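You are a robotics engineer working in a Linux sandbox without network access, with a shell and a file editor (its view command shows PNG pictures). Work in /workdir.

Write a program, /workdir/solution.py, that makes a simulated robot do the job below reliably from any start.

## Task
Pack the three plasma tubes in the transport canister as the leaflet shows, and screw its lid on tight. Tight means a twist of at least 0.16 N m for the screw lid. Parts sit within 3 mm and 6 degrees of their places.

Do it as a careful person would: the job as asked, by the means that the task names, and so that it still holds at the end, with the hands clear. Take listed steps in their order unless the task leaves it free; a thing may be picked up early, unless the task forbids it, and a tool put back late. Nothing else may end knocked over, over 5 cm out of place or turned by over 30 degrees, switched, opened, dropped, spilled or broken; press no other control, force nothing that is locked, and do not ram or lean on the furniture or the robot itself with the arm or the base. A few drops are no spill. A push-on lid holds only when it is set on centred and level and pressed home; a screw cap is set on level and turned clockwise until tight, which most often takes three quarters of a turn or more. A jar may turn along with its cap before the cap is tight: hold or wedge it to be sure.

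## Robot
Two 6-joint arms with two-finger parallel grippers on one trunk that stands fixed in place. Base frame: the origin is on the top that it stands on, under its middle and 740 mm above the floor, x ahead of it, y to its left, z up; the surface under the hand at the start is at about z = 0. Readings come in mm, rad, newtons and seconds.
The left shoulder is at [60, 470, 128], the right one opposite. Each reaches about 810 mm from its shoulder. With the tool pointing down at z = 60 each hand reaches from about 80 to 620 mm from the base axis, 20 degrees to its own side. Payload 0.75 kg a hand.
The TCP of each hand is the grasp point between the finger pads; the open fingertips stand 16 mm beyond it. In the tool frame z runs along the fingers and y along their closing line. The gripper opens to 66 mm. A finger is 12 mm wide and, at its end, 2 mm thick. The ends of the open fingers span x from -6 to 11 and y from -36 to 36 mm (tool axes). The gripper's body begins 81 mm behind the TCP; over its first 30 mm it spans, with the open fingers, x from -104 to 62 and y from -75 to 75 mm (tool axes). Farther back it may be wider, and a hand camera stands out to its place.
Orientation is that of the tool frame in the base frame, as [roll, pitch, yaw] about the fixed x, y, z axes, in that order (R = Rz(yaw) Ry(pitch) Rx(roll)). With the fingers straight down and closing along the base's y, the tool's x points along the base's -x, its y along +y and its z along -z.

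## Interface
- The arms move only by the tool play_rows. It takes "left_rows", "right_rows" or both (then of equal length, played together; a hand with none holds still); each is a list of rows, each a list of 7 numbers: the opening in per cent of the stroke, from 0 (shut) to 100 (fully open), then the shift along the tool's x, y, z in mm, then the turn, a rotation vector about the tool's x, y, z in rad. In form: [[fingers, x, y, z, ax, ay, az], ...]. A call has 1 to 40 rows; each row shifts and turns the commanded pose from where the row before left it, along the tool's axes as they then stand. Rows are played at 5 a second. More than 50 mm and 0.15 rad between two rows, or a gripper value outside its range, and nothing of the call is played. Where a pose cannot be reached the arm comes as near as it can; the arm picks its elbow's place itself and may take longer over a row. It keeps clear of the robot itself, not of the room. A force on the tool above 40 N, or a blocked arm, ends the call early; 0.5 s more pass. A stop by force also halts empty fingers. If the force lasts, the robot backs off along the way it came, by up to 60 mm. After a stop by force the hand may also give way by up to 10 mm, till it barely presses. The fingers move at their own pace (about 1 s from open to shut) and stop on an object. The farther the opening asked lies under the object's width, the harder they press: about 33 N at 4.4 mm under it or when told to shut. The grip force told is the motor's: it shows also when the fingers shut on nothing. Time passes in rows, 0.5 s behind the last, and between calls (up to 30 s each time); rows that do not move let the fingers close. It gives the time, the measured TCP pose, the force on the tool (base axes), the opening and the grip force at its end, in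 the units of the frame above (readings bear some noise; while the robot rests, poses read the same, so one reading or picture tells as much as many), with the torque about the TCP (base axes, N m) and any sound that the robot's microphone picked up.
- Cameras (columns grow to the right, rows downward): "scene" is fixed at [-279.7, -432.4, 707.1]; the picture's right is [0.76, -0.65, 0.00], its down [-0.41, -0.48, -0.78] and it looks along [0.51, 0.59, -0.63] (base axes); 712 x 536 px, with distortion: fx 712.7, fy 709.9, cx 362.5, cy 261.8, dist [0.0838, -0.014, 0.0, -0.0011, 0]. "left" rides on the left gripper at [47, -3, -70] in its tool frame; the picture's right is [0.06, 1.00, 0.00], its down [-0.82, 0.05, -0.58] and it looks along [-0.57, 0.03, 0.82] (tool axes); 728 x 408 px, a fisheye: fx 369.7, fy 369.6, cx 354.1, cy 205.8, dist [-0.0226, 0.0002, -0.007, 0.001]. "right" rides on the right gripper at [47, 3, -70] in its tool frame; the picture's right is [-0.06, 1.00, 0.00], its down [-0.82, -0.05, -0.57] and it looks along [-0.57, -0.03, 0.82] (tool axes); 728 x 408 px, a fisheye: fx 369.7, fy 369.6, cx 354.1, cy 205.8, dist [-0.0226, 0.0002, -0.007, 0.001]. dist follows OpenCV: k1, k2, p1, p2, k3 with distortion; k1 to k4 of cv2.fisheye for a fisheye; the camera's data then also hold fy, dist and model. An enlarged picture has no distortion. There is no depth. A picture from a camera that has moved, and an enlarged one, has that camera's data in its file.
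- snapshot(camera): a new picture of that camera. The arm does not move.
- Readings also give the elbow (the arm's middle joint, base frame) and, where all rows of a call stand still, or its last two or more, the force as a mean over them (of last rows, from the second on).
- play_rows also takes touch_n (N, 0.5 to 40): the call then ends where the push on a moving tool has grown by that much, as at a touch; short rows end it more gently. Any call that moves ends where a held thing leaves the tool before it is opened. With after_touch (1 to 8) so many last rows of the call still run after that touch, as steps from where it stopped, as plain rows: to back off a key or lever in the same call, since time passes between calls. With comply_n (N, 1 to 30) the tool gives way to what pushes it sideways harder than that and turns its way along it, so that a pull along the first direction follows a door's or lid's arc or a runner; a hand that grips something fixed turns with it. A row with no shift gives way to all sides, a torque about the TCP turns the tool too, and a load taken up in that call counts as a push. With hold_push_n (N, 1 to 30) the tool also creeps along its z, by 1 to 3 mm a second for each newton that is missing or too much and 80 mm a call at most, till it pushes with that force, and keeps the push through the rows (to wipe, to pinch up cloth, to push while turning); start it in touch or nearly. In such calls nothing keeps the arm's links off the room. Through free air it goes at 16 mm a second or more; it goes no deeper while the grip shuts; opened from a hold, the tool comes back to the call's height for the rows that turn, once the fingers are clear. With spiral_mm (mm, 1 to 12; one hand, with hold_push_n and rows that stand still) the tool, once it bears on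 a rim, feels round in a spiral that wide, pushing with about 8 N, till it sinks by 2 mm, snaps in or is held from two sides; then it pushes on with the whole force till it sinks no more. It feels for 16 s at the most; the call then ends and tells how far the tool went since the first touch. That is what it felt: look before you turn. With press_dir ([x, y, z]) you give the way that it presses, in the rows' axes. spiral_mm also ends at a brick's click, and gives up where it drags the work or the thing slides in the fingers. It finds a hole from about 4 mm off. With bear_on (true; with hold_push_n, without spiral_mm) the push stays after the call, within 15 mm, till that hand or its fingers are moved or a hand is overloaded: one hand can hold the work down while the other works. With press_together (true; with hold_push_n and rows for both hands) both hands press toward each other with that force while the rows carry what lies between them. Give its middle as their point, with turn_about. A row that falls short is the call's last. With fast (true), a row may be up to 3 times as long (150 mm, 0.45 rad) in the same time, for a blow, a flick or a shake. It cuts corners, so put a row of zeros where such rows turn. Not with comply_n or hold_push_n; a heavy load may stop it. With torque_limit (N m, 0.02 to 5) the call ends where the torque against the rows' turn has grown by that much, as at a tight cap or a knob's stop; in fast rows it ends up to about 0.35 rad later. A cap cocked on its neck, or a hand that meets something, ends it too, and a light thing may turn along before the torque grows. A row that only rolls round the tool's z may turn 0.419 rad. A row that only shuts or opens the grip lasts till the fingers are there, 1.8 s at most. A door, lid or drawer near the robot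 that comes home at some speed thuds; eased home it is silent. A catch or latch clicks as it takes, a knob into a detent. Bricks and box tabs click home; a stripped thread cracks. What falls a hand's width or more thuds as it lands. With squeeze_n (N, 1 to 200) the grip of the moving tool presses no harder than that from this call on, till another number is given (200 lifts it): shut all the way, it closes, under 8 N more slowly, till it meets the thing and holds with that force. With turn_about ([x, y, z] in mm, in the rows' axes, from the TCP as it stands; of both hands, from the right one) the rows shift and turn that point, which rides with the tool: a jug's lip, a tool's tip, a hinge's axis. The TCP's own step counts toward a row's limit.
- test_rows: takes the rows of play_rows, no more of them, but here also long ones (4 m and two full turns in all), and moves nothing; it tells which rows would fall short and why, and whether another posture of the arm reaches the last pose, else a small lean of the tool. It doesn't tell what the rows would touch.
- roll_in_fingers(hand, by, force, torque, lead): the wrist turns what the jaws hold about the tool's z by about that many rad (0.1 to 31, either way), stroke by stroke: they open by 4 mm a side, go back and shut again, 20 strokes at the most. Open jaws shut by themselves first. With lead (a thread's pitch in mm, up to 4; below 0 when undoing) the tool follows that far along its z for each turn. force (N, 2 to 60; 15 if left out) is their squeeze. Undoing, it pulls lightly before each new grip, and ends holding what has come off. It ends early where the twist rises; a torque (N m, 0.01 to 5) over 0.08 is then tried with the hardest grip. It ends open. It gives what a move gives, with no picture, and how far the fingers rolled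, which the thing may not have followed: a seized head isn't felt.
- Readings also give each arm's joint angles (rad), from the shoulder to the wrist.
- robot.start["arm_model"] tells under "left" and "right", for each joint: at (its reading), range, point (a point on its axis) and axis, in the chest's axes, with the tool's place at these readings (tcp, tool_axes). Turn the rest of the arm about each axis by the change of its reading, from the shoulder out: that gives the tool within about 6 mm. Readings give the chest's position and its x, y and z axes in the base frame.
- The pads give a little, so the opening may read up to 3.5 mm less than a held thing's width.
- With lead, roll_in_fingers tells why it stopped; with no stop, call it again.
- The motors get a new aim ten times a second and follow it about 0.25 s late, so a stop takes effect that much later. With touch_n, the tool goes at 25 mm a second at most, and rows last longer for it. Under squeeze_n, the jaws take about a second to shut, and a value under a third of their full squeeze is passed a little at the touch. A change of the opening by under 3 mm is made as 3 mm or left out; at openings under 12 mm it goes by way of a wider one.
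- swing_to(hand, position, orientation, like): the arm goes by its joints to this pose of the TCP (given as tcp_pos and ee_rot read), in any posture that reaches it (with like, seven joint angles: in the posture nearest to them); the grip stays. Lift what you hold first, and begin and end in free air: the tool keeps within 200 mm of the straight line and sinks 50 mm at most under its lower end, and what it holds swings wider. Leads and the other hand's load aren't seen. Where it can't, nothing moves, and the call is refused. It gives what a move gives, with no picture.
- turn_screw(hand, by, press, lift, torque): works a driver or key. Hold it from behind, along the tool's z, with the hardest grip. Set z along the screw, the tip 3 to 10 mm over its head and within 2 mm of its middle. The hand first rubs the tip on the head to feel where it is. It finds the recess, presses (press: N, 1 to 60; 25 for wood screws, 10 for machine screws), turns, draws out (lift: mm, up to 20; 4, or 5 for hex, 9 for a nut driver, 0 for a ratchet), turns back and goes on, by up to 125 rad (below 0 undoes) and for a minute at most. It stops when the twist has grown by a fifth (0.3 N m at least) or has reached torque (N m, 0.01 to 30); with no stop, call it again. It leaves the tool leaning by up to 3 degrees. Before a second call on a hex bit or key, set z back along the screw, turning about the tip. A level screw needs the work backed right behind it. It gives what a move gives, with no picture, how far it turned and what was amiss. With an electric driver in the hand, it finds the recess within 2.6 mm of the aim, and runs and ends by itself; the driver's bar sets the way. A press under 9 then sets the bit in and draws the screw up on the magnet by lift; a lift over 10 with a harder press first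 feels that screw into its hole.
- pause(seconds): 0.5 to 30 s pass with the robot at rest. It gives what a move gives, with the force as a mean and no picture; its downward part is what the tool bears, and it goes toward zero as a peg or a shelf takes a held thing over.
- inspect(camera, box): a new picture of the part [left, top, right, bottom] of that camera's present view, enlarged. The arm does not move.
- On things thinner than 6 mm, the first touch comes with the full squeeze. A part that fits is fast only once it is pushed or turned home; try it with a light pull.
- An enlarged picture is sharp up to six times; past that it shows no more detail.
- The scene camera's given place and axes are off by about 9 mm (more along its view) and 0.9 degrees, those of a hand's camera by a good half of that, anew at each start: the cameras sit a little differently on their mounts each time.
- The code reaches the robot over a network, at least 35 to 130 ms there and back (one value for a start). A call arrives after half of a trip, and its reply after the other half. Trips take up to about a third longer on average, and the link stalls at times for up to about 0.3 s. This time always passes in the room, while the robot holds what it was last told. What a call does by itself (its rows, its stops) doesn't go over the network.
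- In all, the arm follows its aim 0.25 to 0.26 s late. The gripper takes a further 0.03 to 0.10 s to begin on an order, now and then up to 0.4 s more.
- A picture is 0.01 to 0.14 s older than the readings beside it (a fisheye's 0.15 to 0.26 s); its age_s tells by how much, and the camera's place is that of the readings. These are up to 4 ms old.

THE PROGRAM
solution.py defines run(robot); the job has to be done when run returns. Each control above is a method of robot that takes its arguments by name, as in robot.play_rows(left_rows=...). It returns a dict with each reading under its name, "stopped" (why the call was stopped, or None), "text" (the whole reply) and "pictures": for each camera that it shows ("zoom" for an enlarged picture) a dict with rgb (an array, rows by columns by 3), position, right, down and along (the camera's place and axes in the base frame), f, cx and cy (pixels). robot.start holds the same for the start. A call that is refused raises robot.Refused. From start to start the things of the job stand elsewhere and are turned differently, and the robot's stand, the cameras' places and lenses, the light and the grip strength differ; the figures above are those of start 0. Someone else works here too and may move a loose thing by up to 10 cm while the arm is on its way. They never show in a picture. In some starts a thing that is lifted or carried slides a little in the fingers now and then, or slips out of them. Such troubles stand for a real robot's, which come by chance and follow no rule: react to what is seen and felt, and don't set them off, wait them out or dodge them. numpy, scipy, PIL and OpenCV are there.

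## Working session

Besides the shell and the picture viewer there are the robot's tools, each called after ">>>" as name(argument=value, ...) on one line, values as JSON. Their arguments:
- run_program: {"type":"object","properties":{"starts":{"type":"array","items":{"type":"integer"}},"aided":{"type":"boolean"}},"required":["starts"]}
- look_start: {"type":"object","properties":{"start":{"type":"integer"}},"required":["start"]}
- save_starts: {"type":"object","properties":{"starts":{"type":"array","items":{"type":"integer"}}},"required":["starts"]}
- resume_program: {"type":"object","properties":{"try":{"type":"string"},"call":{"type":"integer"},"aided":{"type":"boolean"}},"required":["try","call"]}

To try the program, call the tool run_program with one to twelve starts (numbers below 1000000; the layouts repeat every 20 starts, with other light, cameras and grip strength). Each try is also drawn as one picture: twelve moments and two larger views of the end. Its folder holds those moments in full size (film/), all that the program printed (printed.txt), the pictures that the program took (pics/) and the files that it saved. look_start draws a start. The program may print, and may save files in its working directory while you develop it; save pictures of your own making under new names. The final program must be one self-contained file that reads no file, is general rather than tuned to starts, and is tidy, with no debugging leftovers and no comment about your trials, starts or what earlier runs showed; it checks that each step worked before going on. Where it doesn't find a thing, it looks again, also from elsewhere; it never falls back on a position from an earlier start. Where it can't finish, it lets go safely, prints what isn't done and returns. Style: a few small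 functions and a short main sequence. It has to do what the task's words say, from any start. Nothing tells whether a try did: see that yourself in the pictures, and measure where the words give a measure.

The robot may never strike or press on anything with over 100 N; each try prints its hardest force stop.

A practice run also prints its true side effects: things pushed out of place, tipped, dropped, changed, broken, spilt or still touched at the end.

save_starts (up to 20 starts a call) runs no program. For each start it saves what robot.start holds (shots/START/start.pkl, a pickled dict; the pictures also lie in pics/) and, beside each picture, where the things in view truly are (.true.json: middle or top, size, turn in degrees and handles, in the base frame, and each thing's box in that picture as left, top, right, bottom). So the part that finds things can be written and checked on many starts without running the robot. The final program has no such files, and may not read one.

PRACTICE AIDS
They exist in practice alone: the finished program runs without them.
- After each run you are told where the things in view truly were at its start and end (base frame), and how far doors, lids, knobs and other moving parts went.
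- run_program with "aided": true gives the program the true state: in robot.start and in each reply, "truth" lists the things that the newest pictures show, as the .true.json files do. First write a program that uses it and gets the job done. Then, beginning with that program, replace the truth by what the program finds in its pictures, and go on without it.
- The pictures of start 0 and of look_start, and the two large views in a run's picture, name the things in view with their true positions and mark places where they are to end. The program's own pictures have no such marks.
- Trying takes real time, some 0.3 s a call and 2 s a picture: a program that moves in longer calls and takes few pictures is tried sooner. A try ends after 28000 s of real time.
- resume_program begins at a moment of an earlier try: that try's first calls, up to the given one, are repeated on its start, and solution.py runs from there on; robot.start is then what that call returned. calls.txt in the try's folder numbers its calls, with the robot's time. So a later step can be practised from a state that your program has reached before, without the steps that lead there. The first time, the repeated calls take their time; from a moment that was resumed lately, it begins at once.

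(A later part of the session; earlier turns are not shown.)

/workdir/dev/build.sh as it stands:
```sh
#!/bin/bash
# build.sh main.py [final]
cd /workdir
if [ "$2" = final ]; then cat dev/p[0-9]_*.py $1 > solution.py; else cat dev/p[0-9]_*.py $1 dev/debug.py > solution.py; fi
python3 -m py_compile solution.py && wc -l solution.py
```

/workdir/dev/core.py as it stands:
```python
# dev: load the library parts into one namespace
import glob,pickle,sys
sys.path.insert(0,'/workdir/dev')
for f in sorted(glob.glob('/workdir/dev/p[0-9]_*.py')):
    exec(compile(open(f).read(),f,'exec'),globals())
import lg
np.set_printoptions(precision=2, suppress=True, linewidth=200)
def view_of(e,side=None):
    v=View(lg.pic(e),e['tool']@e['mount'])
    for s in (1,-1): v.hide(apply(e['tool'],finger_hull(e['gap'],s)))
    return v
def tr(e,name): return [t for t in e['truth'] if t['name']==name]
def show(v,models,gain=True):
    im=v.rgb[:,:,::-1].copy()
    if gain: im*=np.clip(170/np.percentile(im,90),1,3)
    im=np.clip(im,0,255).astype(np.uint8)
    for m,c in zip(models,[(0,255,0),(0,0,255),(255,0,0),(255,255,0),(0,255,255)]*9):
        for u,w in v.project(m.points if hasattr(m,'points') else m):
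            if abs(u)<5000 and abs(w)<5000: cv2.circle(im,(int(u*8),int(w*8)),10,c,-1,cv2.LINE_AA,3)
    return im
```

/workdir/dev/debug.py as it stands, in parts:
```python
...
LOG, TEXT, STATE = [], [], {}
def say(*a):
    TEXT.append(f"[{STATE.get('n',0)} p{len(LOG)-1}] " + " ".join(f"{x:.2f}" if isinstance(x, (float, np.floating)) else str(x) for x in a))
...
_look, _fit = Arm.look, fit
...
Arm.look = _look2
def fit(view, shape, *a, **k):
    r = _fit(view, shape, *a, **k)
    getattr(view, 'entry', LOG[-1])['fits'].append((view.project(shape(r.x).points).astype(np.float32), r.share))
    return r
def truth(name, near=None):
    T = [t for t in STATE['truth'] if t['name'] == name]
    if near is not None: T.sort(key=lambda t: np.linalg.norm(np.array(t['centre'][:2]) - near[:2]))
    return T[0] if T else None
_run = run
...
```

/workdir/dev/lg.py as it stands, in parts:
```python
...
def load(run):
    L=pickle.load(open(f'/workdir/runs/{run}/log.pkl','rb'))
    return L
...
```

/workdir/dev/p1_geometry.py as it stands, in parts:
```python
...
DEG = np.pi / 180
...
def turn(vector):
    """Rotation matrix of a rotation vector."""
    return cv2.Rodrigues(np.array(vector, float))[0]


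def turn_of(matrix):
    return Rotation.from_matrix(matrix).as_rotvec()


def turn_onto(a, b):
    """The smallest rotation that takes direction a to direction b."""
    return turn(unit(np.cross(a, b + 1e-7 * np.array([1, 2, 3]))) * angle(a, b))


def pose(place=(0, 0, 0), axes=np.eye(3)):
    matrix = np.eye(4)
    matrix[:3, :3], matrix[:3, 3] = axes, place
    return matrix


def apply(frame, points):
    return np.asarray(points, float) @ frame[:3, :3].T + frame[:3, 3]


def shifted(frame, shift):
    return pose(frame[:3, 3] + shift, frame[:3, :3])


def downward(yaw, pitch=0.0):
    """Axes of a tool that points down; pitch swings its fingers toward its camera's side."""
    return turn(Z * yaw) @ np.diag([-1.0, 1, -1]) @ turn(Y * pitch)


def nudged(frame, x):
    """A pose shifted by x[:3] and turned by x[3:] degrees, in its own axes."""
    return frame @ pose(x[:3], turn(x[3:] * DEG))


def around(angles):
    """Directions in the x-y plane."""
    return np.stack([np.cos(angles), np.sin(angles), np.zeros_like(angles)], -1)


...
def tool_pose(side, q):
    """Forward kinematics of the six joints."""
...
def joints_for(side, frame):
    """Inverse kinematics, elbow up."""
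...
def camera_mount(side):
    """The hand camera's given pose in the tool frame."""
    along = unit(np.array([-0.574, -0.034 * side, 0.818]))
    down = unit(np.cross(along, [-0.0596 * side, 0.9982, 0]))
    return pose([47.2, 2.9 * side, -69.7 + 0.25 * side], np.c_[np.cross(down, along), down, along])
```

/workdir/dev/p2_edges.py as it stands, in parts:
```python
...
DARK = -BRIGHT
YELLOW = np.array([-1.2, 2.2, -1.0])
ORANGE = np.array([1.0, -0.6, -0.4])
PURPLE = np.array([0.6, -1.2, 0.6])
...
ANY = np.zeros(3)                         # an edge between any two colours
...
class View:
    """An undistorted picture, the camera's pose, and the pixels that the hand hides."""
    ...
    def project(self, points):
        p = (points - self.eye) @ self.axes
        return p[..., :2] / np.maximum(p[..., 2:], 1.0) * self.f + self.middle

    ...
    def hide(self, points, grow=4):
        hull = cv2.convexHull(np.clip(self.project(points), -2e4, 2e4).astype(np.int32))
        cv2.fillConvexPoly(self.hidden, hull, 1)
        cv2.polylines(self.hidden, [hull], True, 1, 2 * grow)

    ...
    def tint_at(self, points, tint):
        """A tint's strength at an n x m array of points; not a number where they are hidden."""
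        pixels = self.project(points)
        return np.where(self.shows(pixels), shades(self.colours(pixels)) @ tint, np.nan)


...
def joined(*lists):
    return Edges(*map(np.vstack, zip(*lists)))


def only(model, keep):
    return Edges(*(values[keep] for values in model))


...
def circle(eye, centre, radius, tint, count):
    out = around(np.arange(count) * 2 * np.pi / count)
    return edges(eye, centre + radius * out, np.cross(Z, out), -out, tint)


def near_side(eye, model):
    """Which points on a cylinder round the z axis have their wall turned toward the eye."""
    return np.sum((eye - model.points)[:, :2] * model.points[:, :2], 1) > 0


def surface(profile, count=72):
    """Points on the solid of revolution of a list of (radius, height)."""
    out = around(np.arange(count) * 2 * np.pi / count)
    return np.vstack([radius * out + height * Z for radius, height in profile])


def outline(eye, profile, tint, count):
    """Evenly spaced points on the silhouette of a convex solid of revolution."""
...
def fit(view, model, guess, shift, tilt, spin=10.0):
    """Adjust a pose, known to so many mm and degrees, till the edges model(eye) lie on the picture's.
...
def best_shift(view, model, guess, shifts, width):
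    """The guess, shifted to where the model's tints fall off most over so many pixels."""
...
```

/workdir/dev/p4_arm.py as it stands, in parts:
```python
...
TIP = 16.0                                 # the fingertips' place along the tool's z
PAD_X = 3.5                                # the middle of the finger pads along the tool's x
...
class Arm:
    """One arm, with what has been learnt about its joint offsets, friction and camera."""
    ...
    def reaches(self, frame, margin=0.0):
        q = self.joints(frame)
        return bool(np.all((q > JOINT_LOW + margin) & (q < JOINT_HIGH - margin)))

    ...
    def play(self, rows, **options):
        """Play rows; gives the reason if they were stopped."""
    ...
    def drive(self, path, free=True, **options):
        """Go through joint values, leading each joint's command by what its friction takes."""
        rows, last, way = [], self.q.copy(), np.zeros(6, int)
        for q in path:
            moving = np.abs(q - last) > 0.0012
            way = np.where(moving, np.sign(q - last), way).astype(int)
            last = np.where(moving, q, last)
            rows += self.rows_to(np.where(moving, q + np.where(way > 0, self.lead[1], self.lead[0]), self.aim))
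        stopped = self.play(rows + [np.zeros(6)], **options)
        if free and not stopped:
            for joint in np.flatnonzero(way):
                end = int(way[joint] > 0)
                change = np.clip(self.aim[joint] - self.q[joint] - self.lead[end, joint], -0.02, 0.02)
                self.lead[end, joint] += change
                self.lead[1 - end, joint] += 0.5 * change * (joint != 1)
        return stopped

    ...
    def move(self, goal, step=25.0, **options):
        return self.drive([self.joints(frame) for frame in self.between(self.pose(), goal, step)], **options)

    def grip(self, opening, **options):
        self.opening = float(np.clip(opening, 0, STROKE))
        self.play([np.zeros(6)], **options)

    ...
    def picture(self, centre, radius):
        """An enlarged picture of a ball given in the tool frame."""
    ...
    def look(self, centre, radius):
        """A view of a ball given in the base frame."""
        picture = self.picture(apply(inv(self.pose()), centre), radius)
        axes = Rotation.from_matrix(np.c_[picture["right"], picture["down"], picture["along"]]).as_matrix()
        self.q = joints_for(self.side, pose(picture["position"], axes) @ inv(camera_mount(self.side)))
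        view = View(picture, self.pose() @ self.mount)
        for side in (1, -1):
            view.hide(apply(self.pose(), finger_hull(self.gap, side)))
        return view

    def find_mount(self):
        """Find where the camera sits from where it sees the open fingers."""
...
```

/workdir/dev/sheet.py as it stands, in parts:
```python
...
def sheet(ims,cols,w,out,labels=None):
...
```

View /workdir/tmp/s.png

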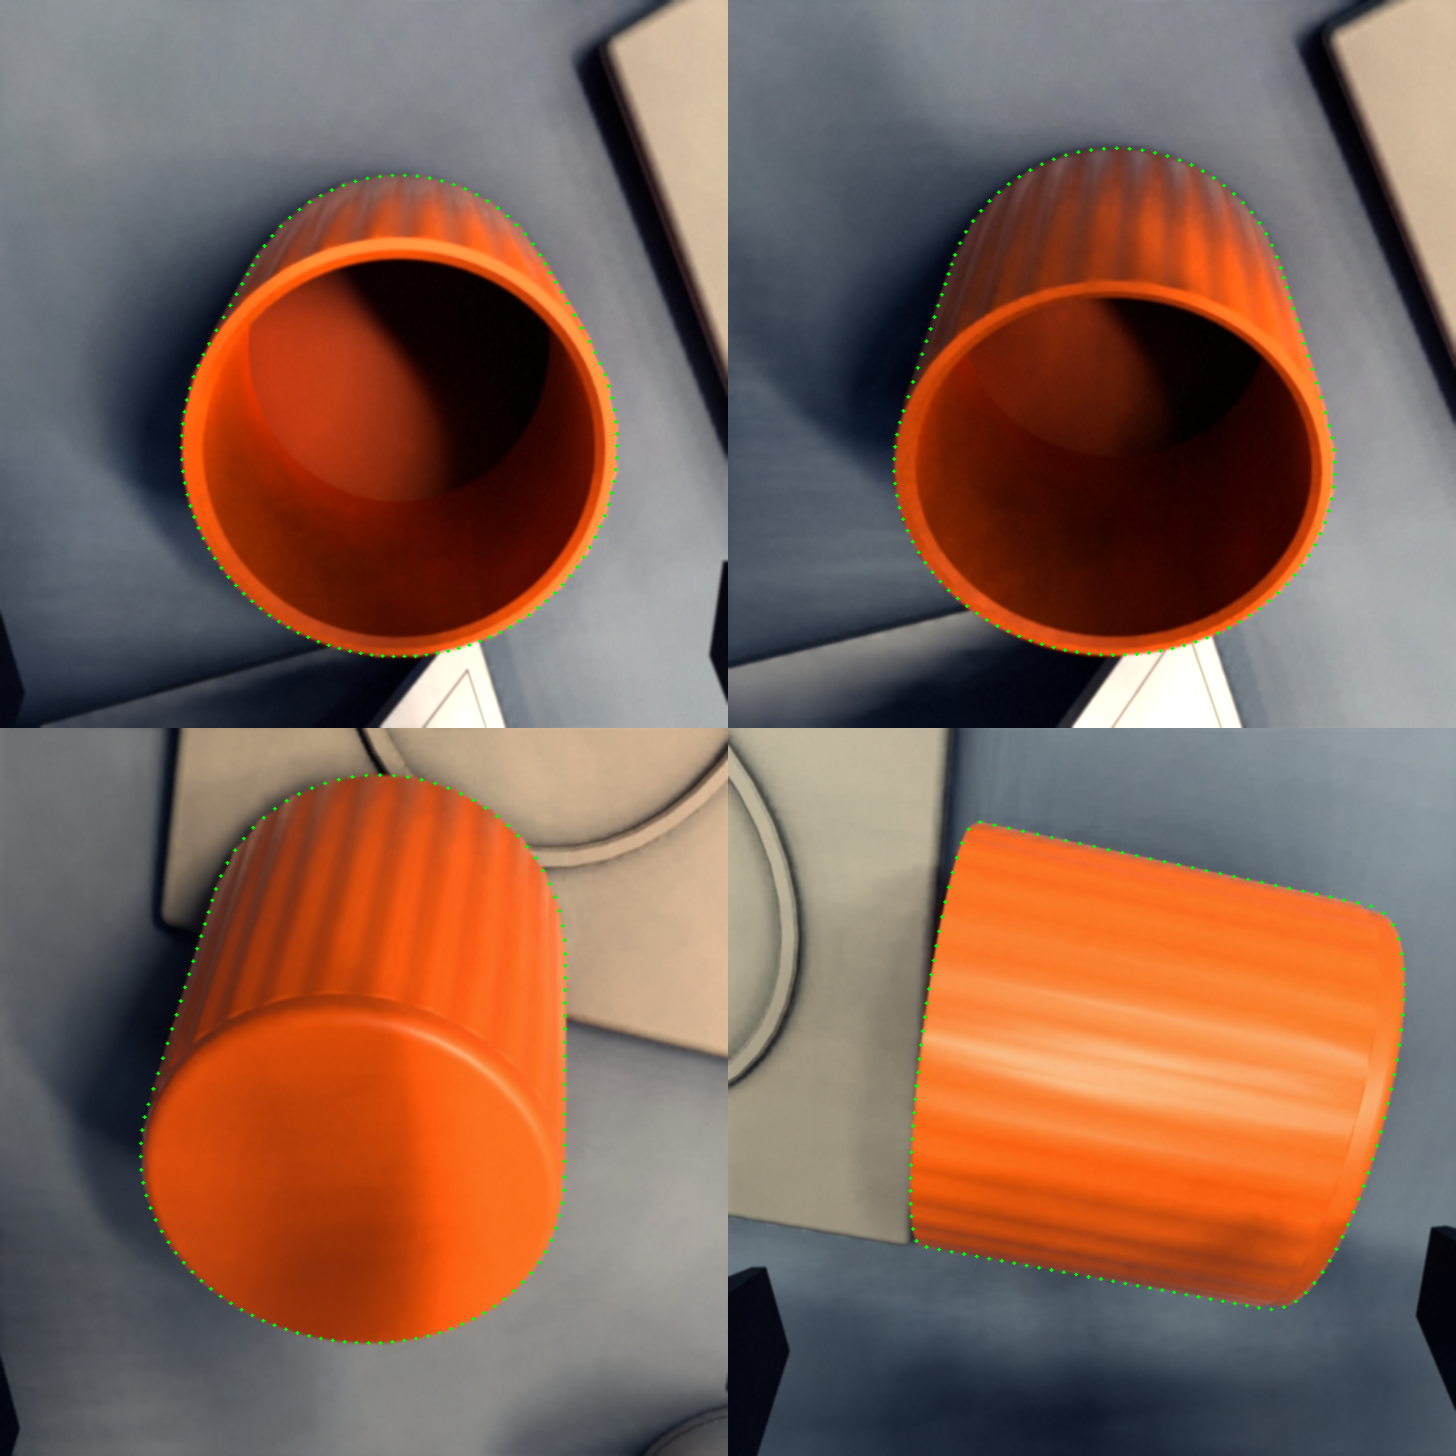

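```bash
cd /workdir && cat > tmp/dims4.py <<'EOF'
exec(open('/workdir/dev/core.py').read())
D=pickle.load(open('/workdir/tmp/D.pkl','rb'))
prof=[(22.45,-25),(22.45,25)]
def holes(eye,R,r,d): return joined(*[circle(eye,c*R+Z*(25-d),r,DARK,24) for c in around(np.arange(3)*2*np.pi/3)])
G=[]
for k in (1,4,6,7,8):
    _,v,g,t=D['foam insert'][k]
    g=fit(v,lambda eye: outline(eye,prof,DARK,100),g,2,10).pose
    sp=np.arange(0,120,3)*DEG
    s=[np.nanmean(v.tint_at(apply(g,around(a+np.arange(3)*2*np.pi/3)[:,None]*11.5+around(np.arange(8)*np.pi/4)*4+Z*25),DARK)) for a in sp]
    G.append((v,g@pose(axes=turn(Z*sp[np.argmax(s)]))))
for R,r,d in [(R,r,d) for R in (11.5,12,12.5) for r in (6.5,6.75,7) for d in (1,)]+[(12,6.75,0.5),(12,6.75,1.5)]:
    model=lambda eye: joined(outline(eye,prof,DARK,80),holes(eye,R,r,d))
    F=[fit(v,model,g,1,5) for v,g in G]
    print(R,r,d,np.array([f.share for f in F]))
model=lambda eye: joined(outline(eye,prof,DARK,80),holes(eye,12,6.75,1))
ims=[]
for v,g in G[1:3]:
    f=fit(v,model,g,1,5); ims.append(show(v,[apply(f.pose,model(apply(inv(f.pose),v.eye)).points)]))
L=lg.load('010_start8')
for k in (11,12):
    v=view_of(L[k]); im=show(v,[]); ims.append(im)
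lg.sheet(ims,2,728,'/workdir/tmp/s.png')
EOF
python3 tmp/dims4.py
```

```text
11.5 6.5 1 [0.64 0.7  0.61 0.64 0.69]
11.5 6.75 1 [0.63 0.71 0.59 0.7  0.64]
11.5 7 1 [0.68 0.71 0.64 0.72 0.68]
12 6.5 1 [0.65 0.7  0.67 0.72 0.72]
12 6.75 1 [0.99 0.93 0.94 1.   0.98]
12 7 1 [0.73 0.8  0.7  0.75 0.79]
12.5 6.5 1 [0.7  0.7  0.66 0.7  0.71]
12.5 6.75 1 [0.66 0.69 0.61 0.66 0.67]
12.5 7 1 [0.69 0.72 0.63 0.68 0.73]
12 6.75 0.5 [0.96 0.85 0.93 0.97 0.93]
12 6.75 1.5 [0.92 0.86 0.88 0.93 0.89]
```

View /workdir/tmp/s.png

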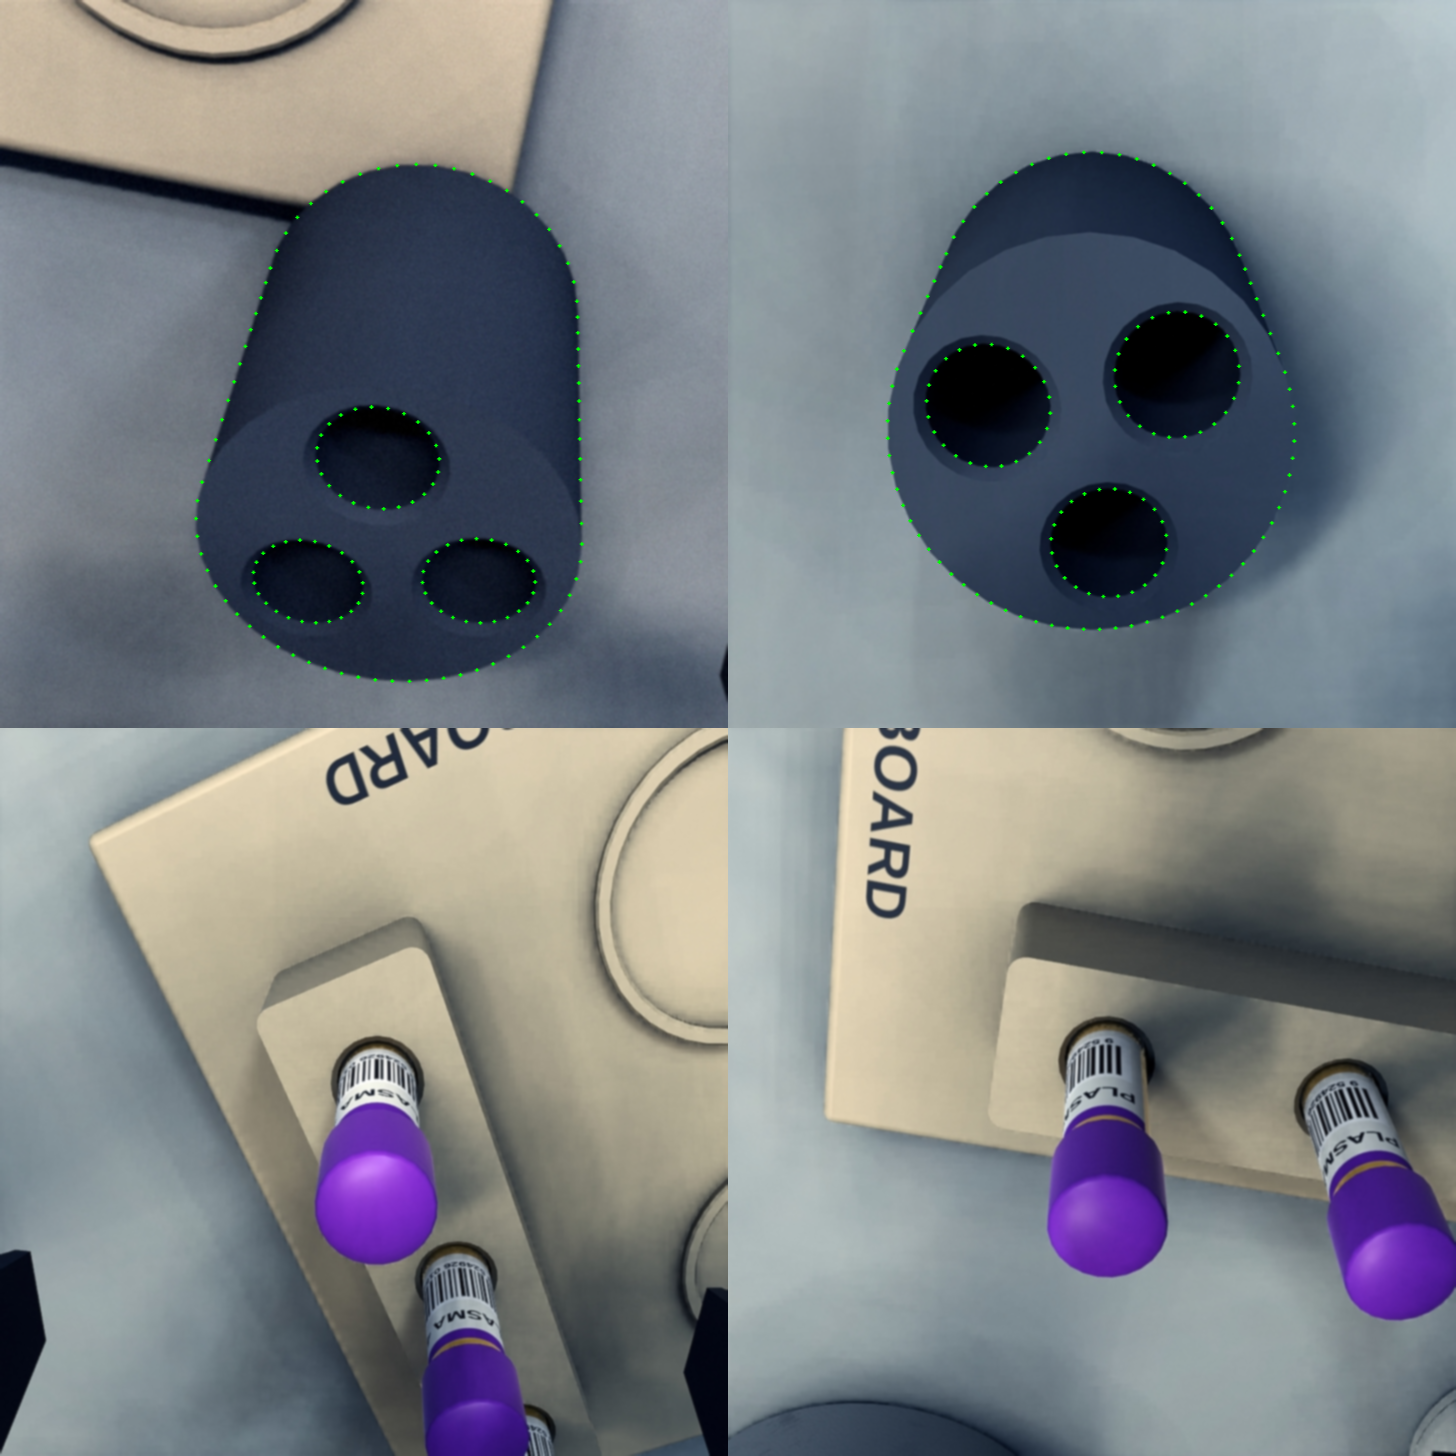

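```bash
cd /workdir && cat > tmp/can3.py <<'EOF'
exec(open('/workdir/dev/core.py').read())
prof=[(26.5,-31),(26.5,31)]
def model(eye): return joined(outline(eye,prof,ANY,80),circle(eye,Z*30,23.5,DARK,60))
for run in ('009_start16','009_start0'):
  L=lg.load(run); A=[];B=[];C=[]
  print(L[3]['read']['time_s'],L[3]['pic'].keys(),L[3]['read']['text'][:200])
  for e in L[1:]:
    v=view_of(e); c=np.array(tr(e,'transport canister')[0]['centre'])
    g=best_shift(v,model,pose(c),np.mgrid[-25:25.1,-25:25.1,-8:8.1:4].reshape(3,-1).T,5)
    f=fit(v,model,g,2,5)
    rel=inv(e['tool'])@f.pose
    r=e['read']; T=pose(r['left_tcp_pos'],Rotation.from_euler('xyz',r['left_ee_rot']).as_matrix())
    A.append(np.r_[apply(f.pose,Z*31),f.pose[:2,2]/DEG,f.share]); B.append(np.r_[apply(T@rel,Z*31),(T@rel)[:2,2]/DEG])
    d=inv(T)@e['tool']; C.append(np.r_[d[:3,3],turn_of(d[:3,:3])*1e3])
  A=np.array(A);B=np.array(B);C=np.array(C)
  print(A[8:14].std(0),B[8:14].std(0)); print(A[:,-1]); print(C.mean(0),C.std(0))
EOF
python3 tmp/can3.py; sed -n 1,12p runs/009_start16/calls.txt | cut -c1-250
```

```text
22.3 dict_keys(['position', 'right', 'down', 'along', 'f', 'cx', 'cy', 'age_s', 'jpg']) time_s: 22.3
left_tcp_pos: [157.4, 8.7, 134.8]
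left_ee_rot: [3.138, -0.003, -3.14]
left_ft_force: [-3.5, 14.0, -3.6]
left_wrist_torque: [-0.25, -0.13, -0.02]
left_finger_gap: 66.0
left_grasp_force: 0.
[0.19 0.12 0.39 0.02 0.08 0.01] [0.21 0.12 0.32 0.04 0.09]
[0.97 0.96 0.97 0.94 0.91 0.95 0.97 0.98 0.96 0.96 0.94 0.95 0.96 0.97 0.95 0.97 0.99 0.93]
[-0.09 -0.64 -0.05  0.5   0.53  0.15] [0.31 0.23 0.19 0.75 0.67 0.57]
23.4 dict_keys(['position', 'right', 'down', 'along', 'f', 'cx', 'cy', 'age_s', 'jpg']) time_s: 23.4
left_tcp_pos: [196.6, 22.2, 136.6]
left_ee_rot: [-3.138, 0.004, -3.141]
left_ft_force: [-0.3, 3.7, 0.0]
left_wrist_torque: [0.08, 0.07, 0.01]
left_finger_gap: 66.1
left_grasp_force: 0.1
l
[0.16 0.25 0.24 0.06 0.03 0.01] [0.14 0.1  0.21 0.09 0.04]
[0.95 0.93 0.92 0.94 0.95 0.94 0.95 0.93 0.95 0.94 0.96 0.95 0.93 0.95 0.92 0.95 0.95 0.92]
[-0.2  -0.43 -0.08  0.92  0.56  0.63] [0.22 0.23 0.17 0.96 0.81 0.81]
1 4.2 s play_rows
2 6.2 s play_rows
3 6.2 s inspect
4 9.4 s play_rows
5 11.0 s play_rows
6 12.0 s play_rows
7 13.0 s play_rows
8 13.9 s play_rows
9 14.0 s inspect
10 15.0 s play_rows
11 16.0 s play_rows
12 17.0 s play_rows
```

```bash
cd /workdir && cat > dev/layouts.py <<'EOF'
import json,glob
for s in range(20):
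    T={}
    for k in (s,s+20):
        for f in glob.glob(f'/workdir/shots/{k}/pics/*.true.json'):
            for t in json.load(open(f))['things']:
                if t['name']=='plasma tube': T.setdefault('tubes',set()).add(tuple(int(x) for x in t['centre'][:2]))
                else: T[t['name']]=t
    f=lambda n:(f"{tuple(int(x) for x in T[n]['centre'])}t{T[n]['tilt']}" if n in T else '-').replace(' ','')
    g=lambda n:(f"{tuple(int(x) for x in T[n]['centre'][:2])}y{T[n]['yaw']:.0f}" if n in T else '-').replace(' ','')
    print(s,'can',f('transport canister')[:-6]+')','pad',f('absorbent pad'),'foam',f('foam insert'),'lid',f('screw lid'),'tubes',str(sorted(T.get('tubes',[]))).replace(' ',''),'lb',g('lid board'),'leaf',g('canister leaflet'))
EOF
python3 dev/layouts.py
```

```text
0 can (179,17) pad (112,249,18)t0 foam (262,267,25)t0 lid (245,-232,30)t180 tubes [(110,179),(150,178),(190,177)] lb (142,-187)y-99 leaf (429,-20)y-111
1 can (171,-18) pad (112,268,18)t0 foam (234,326,25)t0 lid (130,-248,41)t4 tubes [(105,199),(145,195),(185,192)] lb (126,-206)y-117 leaf (383,17)y-93
2 can (101,-89) pad (43,230,18)t0 foam (175,271,30)t16 lid (131,-206,34)t10 tubes [(88,131),(88,132),(128,134),(168,136)] lb (51,-278)y-78 leaf (355,-152)y-84
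3 can (117,-16) pad (20,264,18)t0 foam (203,276,30)t16 lid (160,-145,38)t21 tubes [(63,170),(103,170),(143,170)] lb - leaf (399,15)y-106
4 can (138,3) pad (25,285,15)t19 foam (229,280,25)t0 lid (57,-234,41)t8 tubes [(40,155),(80,149),(119,143)] lb (51,-180)y-56 leaf (368,79)y-90
5 can (112,-29) pad (55,135,15)t21 foam (173,279,25)t0 lid (78,-293,37)t17 tubes [(112,108),(151,104),(191,100)] lb (29,-246)y-81 leaf (380,60)y-91
6 can (126,-59) pad (21,148,18)t0 foam (176,287,30)t14 lid (93,-288,37)t16 tubes [(75,129),(76,129),(114,138),(153,148)] lb (146,-245)y-94 leaf (390,-60)y-102
7 can (150,-119) pad (67,121,18)t0 foam (247,203,25)t0 lid (94,-244,35)t12 tubes [(108,73),(148,72),(188,70)] lb (161,-302)y-96 leaf (413,-137)y-104
8 can (162,31) pad (141,259,17)t27 foam (274,290,25)t0 lid (167,-134,30)t90 tubes [(64,152),(103,144),(142,136)] lb (146,-223)y-95 leaf (452,-41)y-77
9 can (193,-27) pad (131,274,16)t25 foam (206,262,32)t23 lid (97,-212,35)t12 tubes [(55,168),(94,159),(133,149)] lb (180,-197)y-118 leaf (411,51)y-80
10 can (184,5) pad (77,278,18)t0 foam (258,293,25)t0 lid (173,-202,36)t13 tubes [(113,170),(153,170),(193,170)] lb (98,-176)y-75 leaf (401,-26)y-96
11 can (88,46) pad (3,279,18)t0 foam (189,349,30)t14 lid (66,-110,41)t4 tubes [(50,220),(90,220),(130,220)] lb - leaf (355,-45)y-84
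12 can (202,-77) pad (63,179,18)t0 foam (255,224,25)t0 lid (171,-190,42)t4 tubes [(110,120),(150,120),(190,119)] lb (186,-225)y-108 leaf (447,-103)y-85
13 can (170,76) pad (165,334,17)t28 foam (242,364,30)t16 lid (142,-159,38)t19 tubes [(163,212),(202,220),(241,227)] lb (203,-122)y-70 leaf -
14 can (146,59) pad (33,186,17)t27 foam (168,372,25)t0 lid (54,-89,37)t16 tubes [(87,193),(127,197),(167,201)] lb - leaf -
15 can (143,-28) pad (67,139,15)t21 foam (229,290,32)t21 lid (247,-176,30)t90 tubes [(128,165),(168,164),(208,162)] lb (151,-171)y-88 leaf (438,-18)y-80
16 can (140,2) pad (85,229,18)t0 foam (269,235,25)t0 lid (89,-220,41)t0 tubes [(95,160),(135,165),(174,171)] lb (114,-198)y-76 leaf (383,-36)y-96
17 can (207,-105) pad (120,122,18)t0 foam (212,204,30)t16 lid (100,-273,37)t16 tubes [(132,53),(172,60),(211,67)] lb (176,-276)y-104 leaf (387,-147)y-87
18 can (146,54) pad (106,338,17)t30 foam (208,324,30)t14 lid (103,-133,41)t6 tubes [(63,220),(103,220),(143,220)] lb - leaf -
19 can (134,26) pad (7,259,16)t25 foam (200,306,25)t0 lid (49,-191,35)t11 tubes [(63,170),(103,170),(143,170)] lb - leaf (370,83)y-95
```

```bash
cd /workdir && cat > dev/p3_parts.py <<'EOF'
# ---------------------------------------------------------------- the parts

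class Part(namedtuple("Part", "name radius half profile tint details")):
    """A round part. Its origin is its middle, and its z axis points to the end that belongs on top."""

    def edges(self, eye):
        return joined(outline(eye, self.profile, self.tint, 90), *self.details(eye))

    def hull(self, frame):
        return apply(frame, surface([(self.radius, -self.half), (self.radius, self.half)], 24))

    def foot(self, frame):
        """The height of its lowest point."""
        return self.hull(frame)[:, 2].min()


def rounded(radius, top, bevel):
    return [(radius - bevel * (1 - np.cos(a)), top - bevel * (1 - np.sin(a))) for a in np.linspace(0, np.pi / 2, 4)]


def canister_details(eye):
    return [circle(eye, 30 * Z, 23.5, DARK, 70)]


def pad_details(eye):
    shoulder_line = circle(eye, 6.5 * np.sign(eye[2]) * Z, 22.45, ANY, 50)
    return [only(shoulder_line, near_side(eye, shoulder_line))]


def foam_details(eye):
    return [circle(eye, hole - Z, 6.75, DARK, 20) for hole in HOLES if eye[2] > 40]


def tube_details(eye, low):
    body = outline(eye, [(6.5, 23)] + [(r, -z) for r, z in rounded(6.5, 40.5, 6.5)], ANY, 90)
    return [only(body, (body.points[:, 2] > low) & (body.points[:, 2] < 14))]


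def lid_details(eye):
    return [circle(eye, -28.5 * Z, 27.2, DARK, 40)] if eye[2] < -60 else []


HOLES = 12 * around(np.arange(3) * 2 * np.pi / 3) + 25 * Z
CAP = [(7, 23.5), (8, 24.5)] + rounded(8, 40.5, 2)
CANISTER = Part("canister", 26.5, 31, [(26.5, -31), (26.5, 31)], ANY, canister_details)
PAD = Part("pad", 22.5, 8, [(21, -8), (22.45, -6.5), (22.45, 6.5), (21, 8)], YELLOW, pad_details)
FOAM = Part("foam insert", 22.5, 25, [(22.45, -25), (22.45, 25)], DARK, foam_details)
TUBE = Part("tube", 8, 40.5, CAP, PURPLE, partial(tube_details, low=-10))
LID = Part("lid", 30, 29.5, [(29.7, -29.5), (30, -29)] + rounded(30, 29.5, 3.5), ORANGE, lid_details)
BARE_TUBE = TUBE._replace(details=partial(tube_details, low=-41))


EOF
python3 - <<'EOF'
s=open('/workdir/dev/p4_arm.py').read()
a=s.index('        axes = Rotation.from_matrix(np.c_[picture["right"]'); b=s.index('        view = View(picture, self.pose() @ self.mount)')
s=s[:a]+s[b:]
s=s.replace("moving = np.abs(q - last) > 0.0012","moving = np.abs(q - last) > 0.001")
s=s.replace("change = np.clip(self.aim[joint] - self.q[joint] - self.lead[end, joint], -0.02, 0.02)","change = 0.6 * np.clip(self.aim[joint] - self.q[joint] - self.lead[end, joint], -0.03, 0.03)")
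s=s.replace('''    def grip(self''','''    def settle(self, goal, tolerance=0.7):
        """Move to a pose and correct what the soft joints leave."""
        for _ in range(4):
            self.move(goal)
            if norm((self.pose() - goal)[:3, 3] * [1, 1, 0.6]) < tolerance:
                break

    def grip(self''')
open('/workdir/dev/p4_arm.py','w').write(s)
s=open('/workdir/dev/debug.py').read()
a=s.index('def fit(view, shape'); b=s.index('def truth(')
s=s[:a]+'''def fit(view, model, *a, **k):
    r = _fit(view, model, *a, **k)
    getattr(view, 'entry', LOG[-1])['fits'].append((view.project(apply(r.pose, model(apply(inv(r.pose), view.eye)).points)).astype(np.float32), r.share))
    return r
def fp(T): return f"{np.round(T[:3,3],1)} ax{np.round(T[:3,2],3)}"
'''+s[b:]
s=s.replace("""    T = [t for t in STATE['truth'] if t['name'] == name]
""","""    T = [t for t in STATE['truth'] if t['name'] == name]
    if not T: T = next((U for U in ([t for t in e['truth'] or [] if t['name'] == name] for e in LOG[::-1]) if U), [])
""").replace("np.set_printoptions(precision=2,","np.set_printoptions(precision=3,")
open('/workdir/dev/debug.py','w').write(s)
EOF
cat > dev/t_phys.py <<'EOF'
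def calibrate(arm, sightings):
    def misfit(x):
        hand = nudged(pose(Z * TIP), np.r_[0, 0, 0, x[9:]]) @ pose(-Z * TIP)
        seen = np.array([tool_pose(arm.side, q + x[:6] * DEG) @ hand @ held for q, held in sightings])
        return np.r_[x[:6] / [1, 0.7, 0.7, 3, 2.5, 1.5], (x[8] - 31) / 3, x[9:] / 0.4,
                     (seen[:, :3, 3] - x[6:9]).ravel() / 0.4, seen[:, :2, 2].ravel() / (0.2 * DEG)]
    first = tool_pose(arm.side, sightings[0][0]) @ sightings[0][1]
    r = least_squares(misfit, np.r_[np.zeros(6), first[:3, 3], 0, 0, 0]); x=r.x
    arm.offsets = x[:6] * DEG
    arm.mount = nudged(pose(Z * TIP), np.r_[0, 0, 0, x[9:]]) @ pose(-Z * TIP) @ arm.mount
    say('calib', x, np.abs(r.fun[10:]).max())
    return pose(x[6:9])

def tc(name, near=None): return np.array(truth(name, near)['centre'])
def coarse(arm, part, guess, rad, hide=(), model=None, rng=16):
    v = arm.look(guess[:3, 3], rad)
    for h in hide: v.hide(h)
    model = model or part.edges
    g = best_shift(v, model, guess, np.mgrid[-rng:rng+.1:1.5, -rng:rng+.1:1.5, -6:6.1:3].reshape(3, -1).T, 6)
    f = fit(v, model, g, 3, 4)
    say(part.name, fp(f.pose), f.share, f.visible)
    return v, f
def holding(part, depth):
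    return pose([PAD_X, 0, TIP - depth + part.half], np.diag([-1., 1, -1]))
def spin_of(v, g):
    sp = np.arange(0, 120, 3) * DEG
    s = [np.nanmean(v.tint_at(apply(nudged(g, np.r_[0,0,0,0,0,a/DEG]), HOLES[:, None] + around(np.arange(8) * np.pi / 4) * 4), DARK)) for a in sp]
    return g @ pose(axes=turn(Z * sp[np.nanargmax(s)]))
def upto(arm, z):
    p = arm.pose(); arm.move(shifted(p, Z * max(z - p[2, 3], 0)))
def go(arm, g, z=170):
    upto(arm, z); arm.move(shifted(g, Z * max(z - g[2, 3], 0))); arm.move(g)
def rd(arm):
    r = arm.reply; n = arm.name
    return f"F{r[n+'_ft_force']} T{r[n+'_wrist_torque']} gap {arm.gap} g {r[n+'_grasp_force']} at {np.round(arm.pose()[:3,3],1)}"
def pick(arm, part, name, depth, yaw, squeeze, opening, near=None):
    c = tc(name, near); H = holding(part, depth)
    grasp = lambda P: pose(P[:3, 3], turn_onto(Z, P[:3, 2]) @ turn(Z * yaw)) @ inv(H)
    arm.opening = opening
    go(arm, shifted(grasp(pose(c)), Z * 50))
    v, f = coarse(arm, part, pose(c), max(part.radius, part.half) * 1.3 + 12)
    g = grasp(f.pose)
    arm.settle(g @ pose(-Z * (depth + 8)))
    arm.move(g, step=8); say('at grasp', arm.pose()[:3, 3] - g[:3, 3])
    arm.grip(0, squeeze_n=squeeze); say('gripped', rd(arm))
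    arm.move(shifted(arm.pose(), Z * 45), step=10); say('lifted', rd(arm))
    return H
def in_hand(arm, part, H):
    v = arm.look((arm.pose() @ H)[:3, 3], np.hypot(part.radius, part.half) + 6)
    f = fit(v, part.edges, arm.pose() @ H, 3, 5); H2 = inv(arm.pose()) @ f.pose
    say('in hand', fp(H2), 'd', H2[:3, 3] - H[:3, 3], f.share, f.visible)
    return pose(H2[:3, 3], turn_onto(H[:3, 2], H2[:3, 2]) @ H[:3, :3])
def calib(arm):
    c = tc('transport canister'); S = []
    head = np.arctan2(c[1] + 470 * arm.side, c[0] - 60)
    for yaw, pitch, dist in ((0, -0.3, 110), (0.9, -0.3, 90), (-0.9, -0.3, 90), (0.9*arm.side*-1.6, 0, 80), (0, -0.6, 60)):
        R_ = downward(head + yaw, pitch); g = pose(c + Z * 31 - R_[:, 2] * dist, R_)
        if not arm.reaches(g): say('no reach', yaw, pitch); continue
        arm.move(g); arm.play([np.zeros(6)])
        v, f = coarse(arm, CANISTER, pose(c), 55, rng=22)
        if f.share > 0.7: S.append((arm.q.copy(), inv(arm.pose()) @ f.pose))
    return calibrate(arm, S)

def pack(L, Rr, robot):
    can = calib(L)
    YAW = -60 * DEG
    for part, name, depth, sq, sink in ((PAD, 'absorbent pad', 8, 5, 6.5), (FOAM, 'foam insert', 10, 5, 38)):
        H = pick(L, part, name, depth, YAW, sq, 60)
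        at = lambda h: pose(can[:3, 3] + Z * (31 + part.half + h), turn(Z * YAW)) @ inv(H)
        go(L, at(25) @ pose(Y * 60))
        H = in_hand(L, part, H)
        v, f = coarse(L, CANISTER, can, 55, [part.hull(L.pose() @ H)]); can = pose(f.pose[:3, 3])
        L.move(at(20)); L.settle(at(4)); say('hover', L.pose()[:3, 3] - at(4)[:3, 3], rd(L))
        Rr.look(can[:3, 3] + Z * 31, 70)
        L.move(at(-sink), step=4); say('in', L.pose()[:3, 3] - at(-sink)[:3, 3], rd(L))
        Rr.look(can[:3, 3] + Z * 31, 70)
        L.grip(56); say('open', rd(L))
        L.move(shifted(L.pose(), Z * 50))
        v = L.look(can[:3, 3] + Z * 20, 50)
        say('truth', truth(name), truth('transport canister'))
    foam = spin_of(v, pose(can[:3, 3] + Z * 12))
    top = lambda eye: joined(circle(eye, 25 * Z, 22.45, ANY, 40), *foam_details(eye))
    f = fit(v, top, foam, 3, 3); foam = f.pose; say('foam', fp(foam), f.share)
    for k in range(3):
        T = [t for e in LOG for t in e['truth'] or [] if t['name'] == 'plasma tube' and t['centre'][1] > 100 and e is LOG[0]]
        near = np.array([[95, 160, 0], [135, 165, 0], [174, 171, 0]][k])
        L.opening = 30; go(L, pose(near + Z * 170, downward(YAW))); L.look(near + Z * 50, 60)
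        H = pick(L, TUBE, 'plasma tube', 12, YAW, 12, 30, near)
        hole = apply(foam, HOLES[k]); inward = foam[:3, 3] - hole
        yaw = np.arctan2(inward[1], inward[0]); yaw = (yaw - YAW + np.pi / 2) % np.pi - np.pi / 2 + YAW
        at = lambda h: pose(hole + Z * (40.5 + h), turn(Z * yaw)) @ inv(H)
        go(L, at(40), 190)
        H = in_hand(L, BARE_TUBE, H)
        Rr.look((L.pose() @ H)[:3, 3], 60)
        L.settle(at(4)); say('hover', L.pose()[:3, 3] - at(4)[:3, 3], rd(L))
        Rr.look(can[:3, 3] + Z * 50, 70)
        sink = [30, 38, 42][k]
        L.move(at(-sink), step=4); say('in', L.pose()[:3, 3] - at(-sink)[:3, 3], rd(L))
        L.grip(26); L.move(shifted(L.pose(), Z * 50)); Rr.look(can[:3, 3] + Z * 50, 70)
        L.look(can[:3, 3] + Z * 50, 50)
        say('truth', truth('plasma tube', can[:3, 3]), truth('transport canister'), truth('foam insert'))

def run(robot):
    L=Arm(robot,'left'); Rr=Arm(robot,'right')
    Rr.move(pose([200,-300,230],downward(0)))
    L.move(pose([200,250,230],downward(0)))
    say(L.find_mount(), Rr.find_mount())
    L.look(np.array([150,200,0]),260); Rr.look(np.array([150,-200,0]),260)
    calib(Rr)
    upto(Rr,200); Rr.move(pose([160,-190,200],downward(90*DEG,-100*DEG*0-0.0)))
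    Rr.move(pose([160,-200,190],downward(90*DEG,-0.9)))
    pack(L,Rr,robot)
    upto(L,200); L.move(pose([200,250,230],downward(0)))
EOF
python3 - <<'EOF'
exec(open('/workdir/dev/core.py').read())
print(downward(90*DEG,-0.9)[:,2], downward(90*DEG,-0.9)@camera_mount(1)[:3,2], joints_for(1,pose([160,-200,190],downward(90*DEG,-0.9))))
EOF
```

```text
[ 0.    0.78 -0.62] [ 0.03  1.   -0.06] [ 0.85 -0.65  2.52  0.89  0.73 -1.24]
```

```bash
cd /workdir && sed -i 's/    upto(Rr,200); Rr.move(pose(\[160,-190,200\].*$/    upto(Rr,180); Rr.move(pose([160,-190,180],downward(90*DEG)))/; s/Rr.move(pose(\[160,-200,190\],downward(90\*DEG,-0.9)))/Rr.move(pose([160,-170,120],downward(90*DEG,-0.6)))/' dev/t_phys.py && dev/build.sh dev/t_phys.py
```

```text
641 solution.py
```

>>> run_program(starts=[16], aided=true)

```text
start 16: the program ran to its end; ended at 206 s after 169 calls; force stops 0; side effects: none; picture: runs/011_start16/film.png
truly, at the start (base frame, mm): transport canister middle [140.0, 2.0, 31.0], turned -104.0 degrees; absorbent pad middle [85.0, 229.0, 18.0], turned -82.0 degrees; foam insert middle [269.0, 235.0, 25.0], turned -66.0 degrees; plasma tube middle [95.0, 160.0, 51.0], turned -82.0 degrees; plasma tube middle [135.0, 165.0, 51.0], turned -82.0 degrees; plasma tube middle [174.0, 171.0, 51.0], turned -82.0 degrees; screw lid middle [89.0, -220.0, 41.0], turned -30.0 degrees; canister leaflet middle [383.0, -36.0, 133.0], turned -96.0 degrees; tube board middle [124.0, 204.0, 19.0], turned -82.0 degrees; lid board middle [114.0, -198.0, 7.0], turned -76.0 degrees
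truly, at the end (base frame, mm): transport canister middle [136.0, 1.0, 31.0], turned -92.0 degrees; absorbent pad middle [136.0, 1.0, 12.0], turned -72.0 degrees; foam insert middle [136.0, 1.0, 45.0], turned -59.0 degrees; plasma tube middle [135.0, 13.0, 61.0], turned -115.0 degrees; plasma tube middle [125.0, -5.0, 61.0], turned -173.0 degrees; plasma tube middle [147.0, -4.0, 61.0], turned -54.0 degrees; screw lid middle [89.0, -220.0, 41.0], turned -30.0 degrees; lid board middle [114.0, -198.0, 7.0], turned -76.0 degrees; tube board middle [124.0, 204.0, 19.0], turned -82.0 degrees; canister leaflet middle [383.0, -36.0, 133.0], turned -96.0 degrees
```

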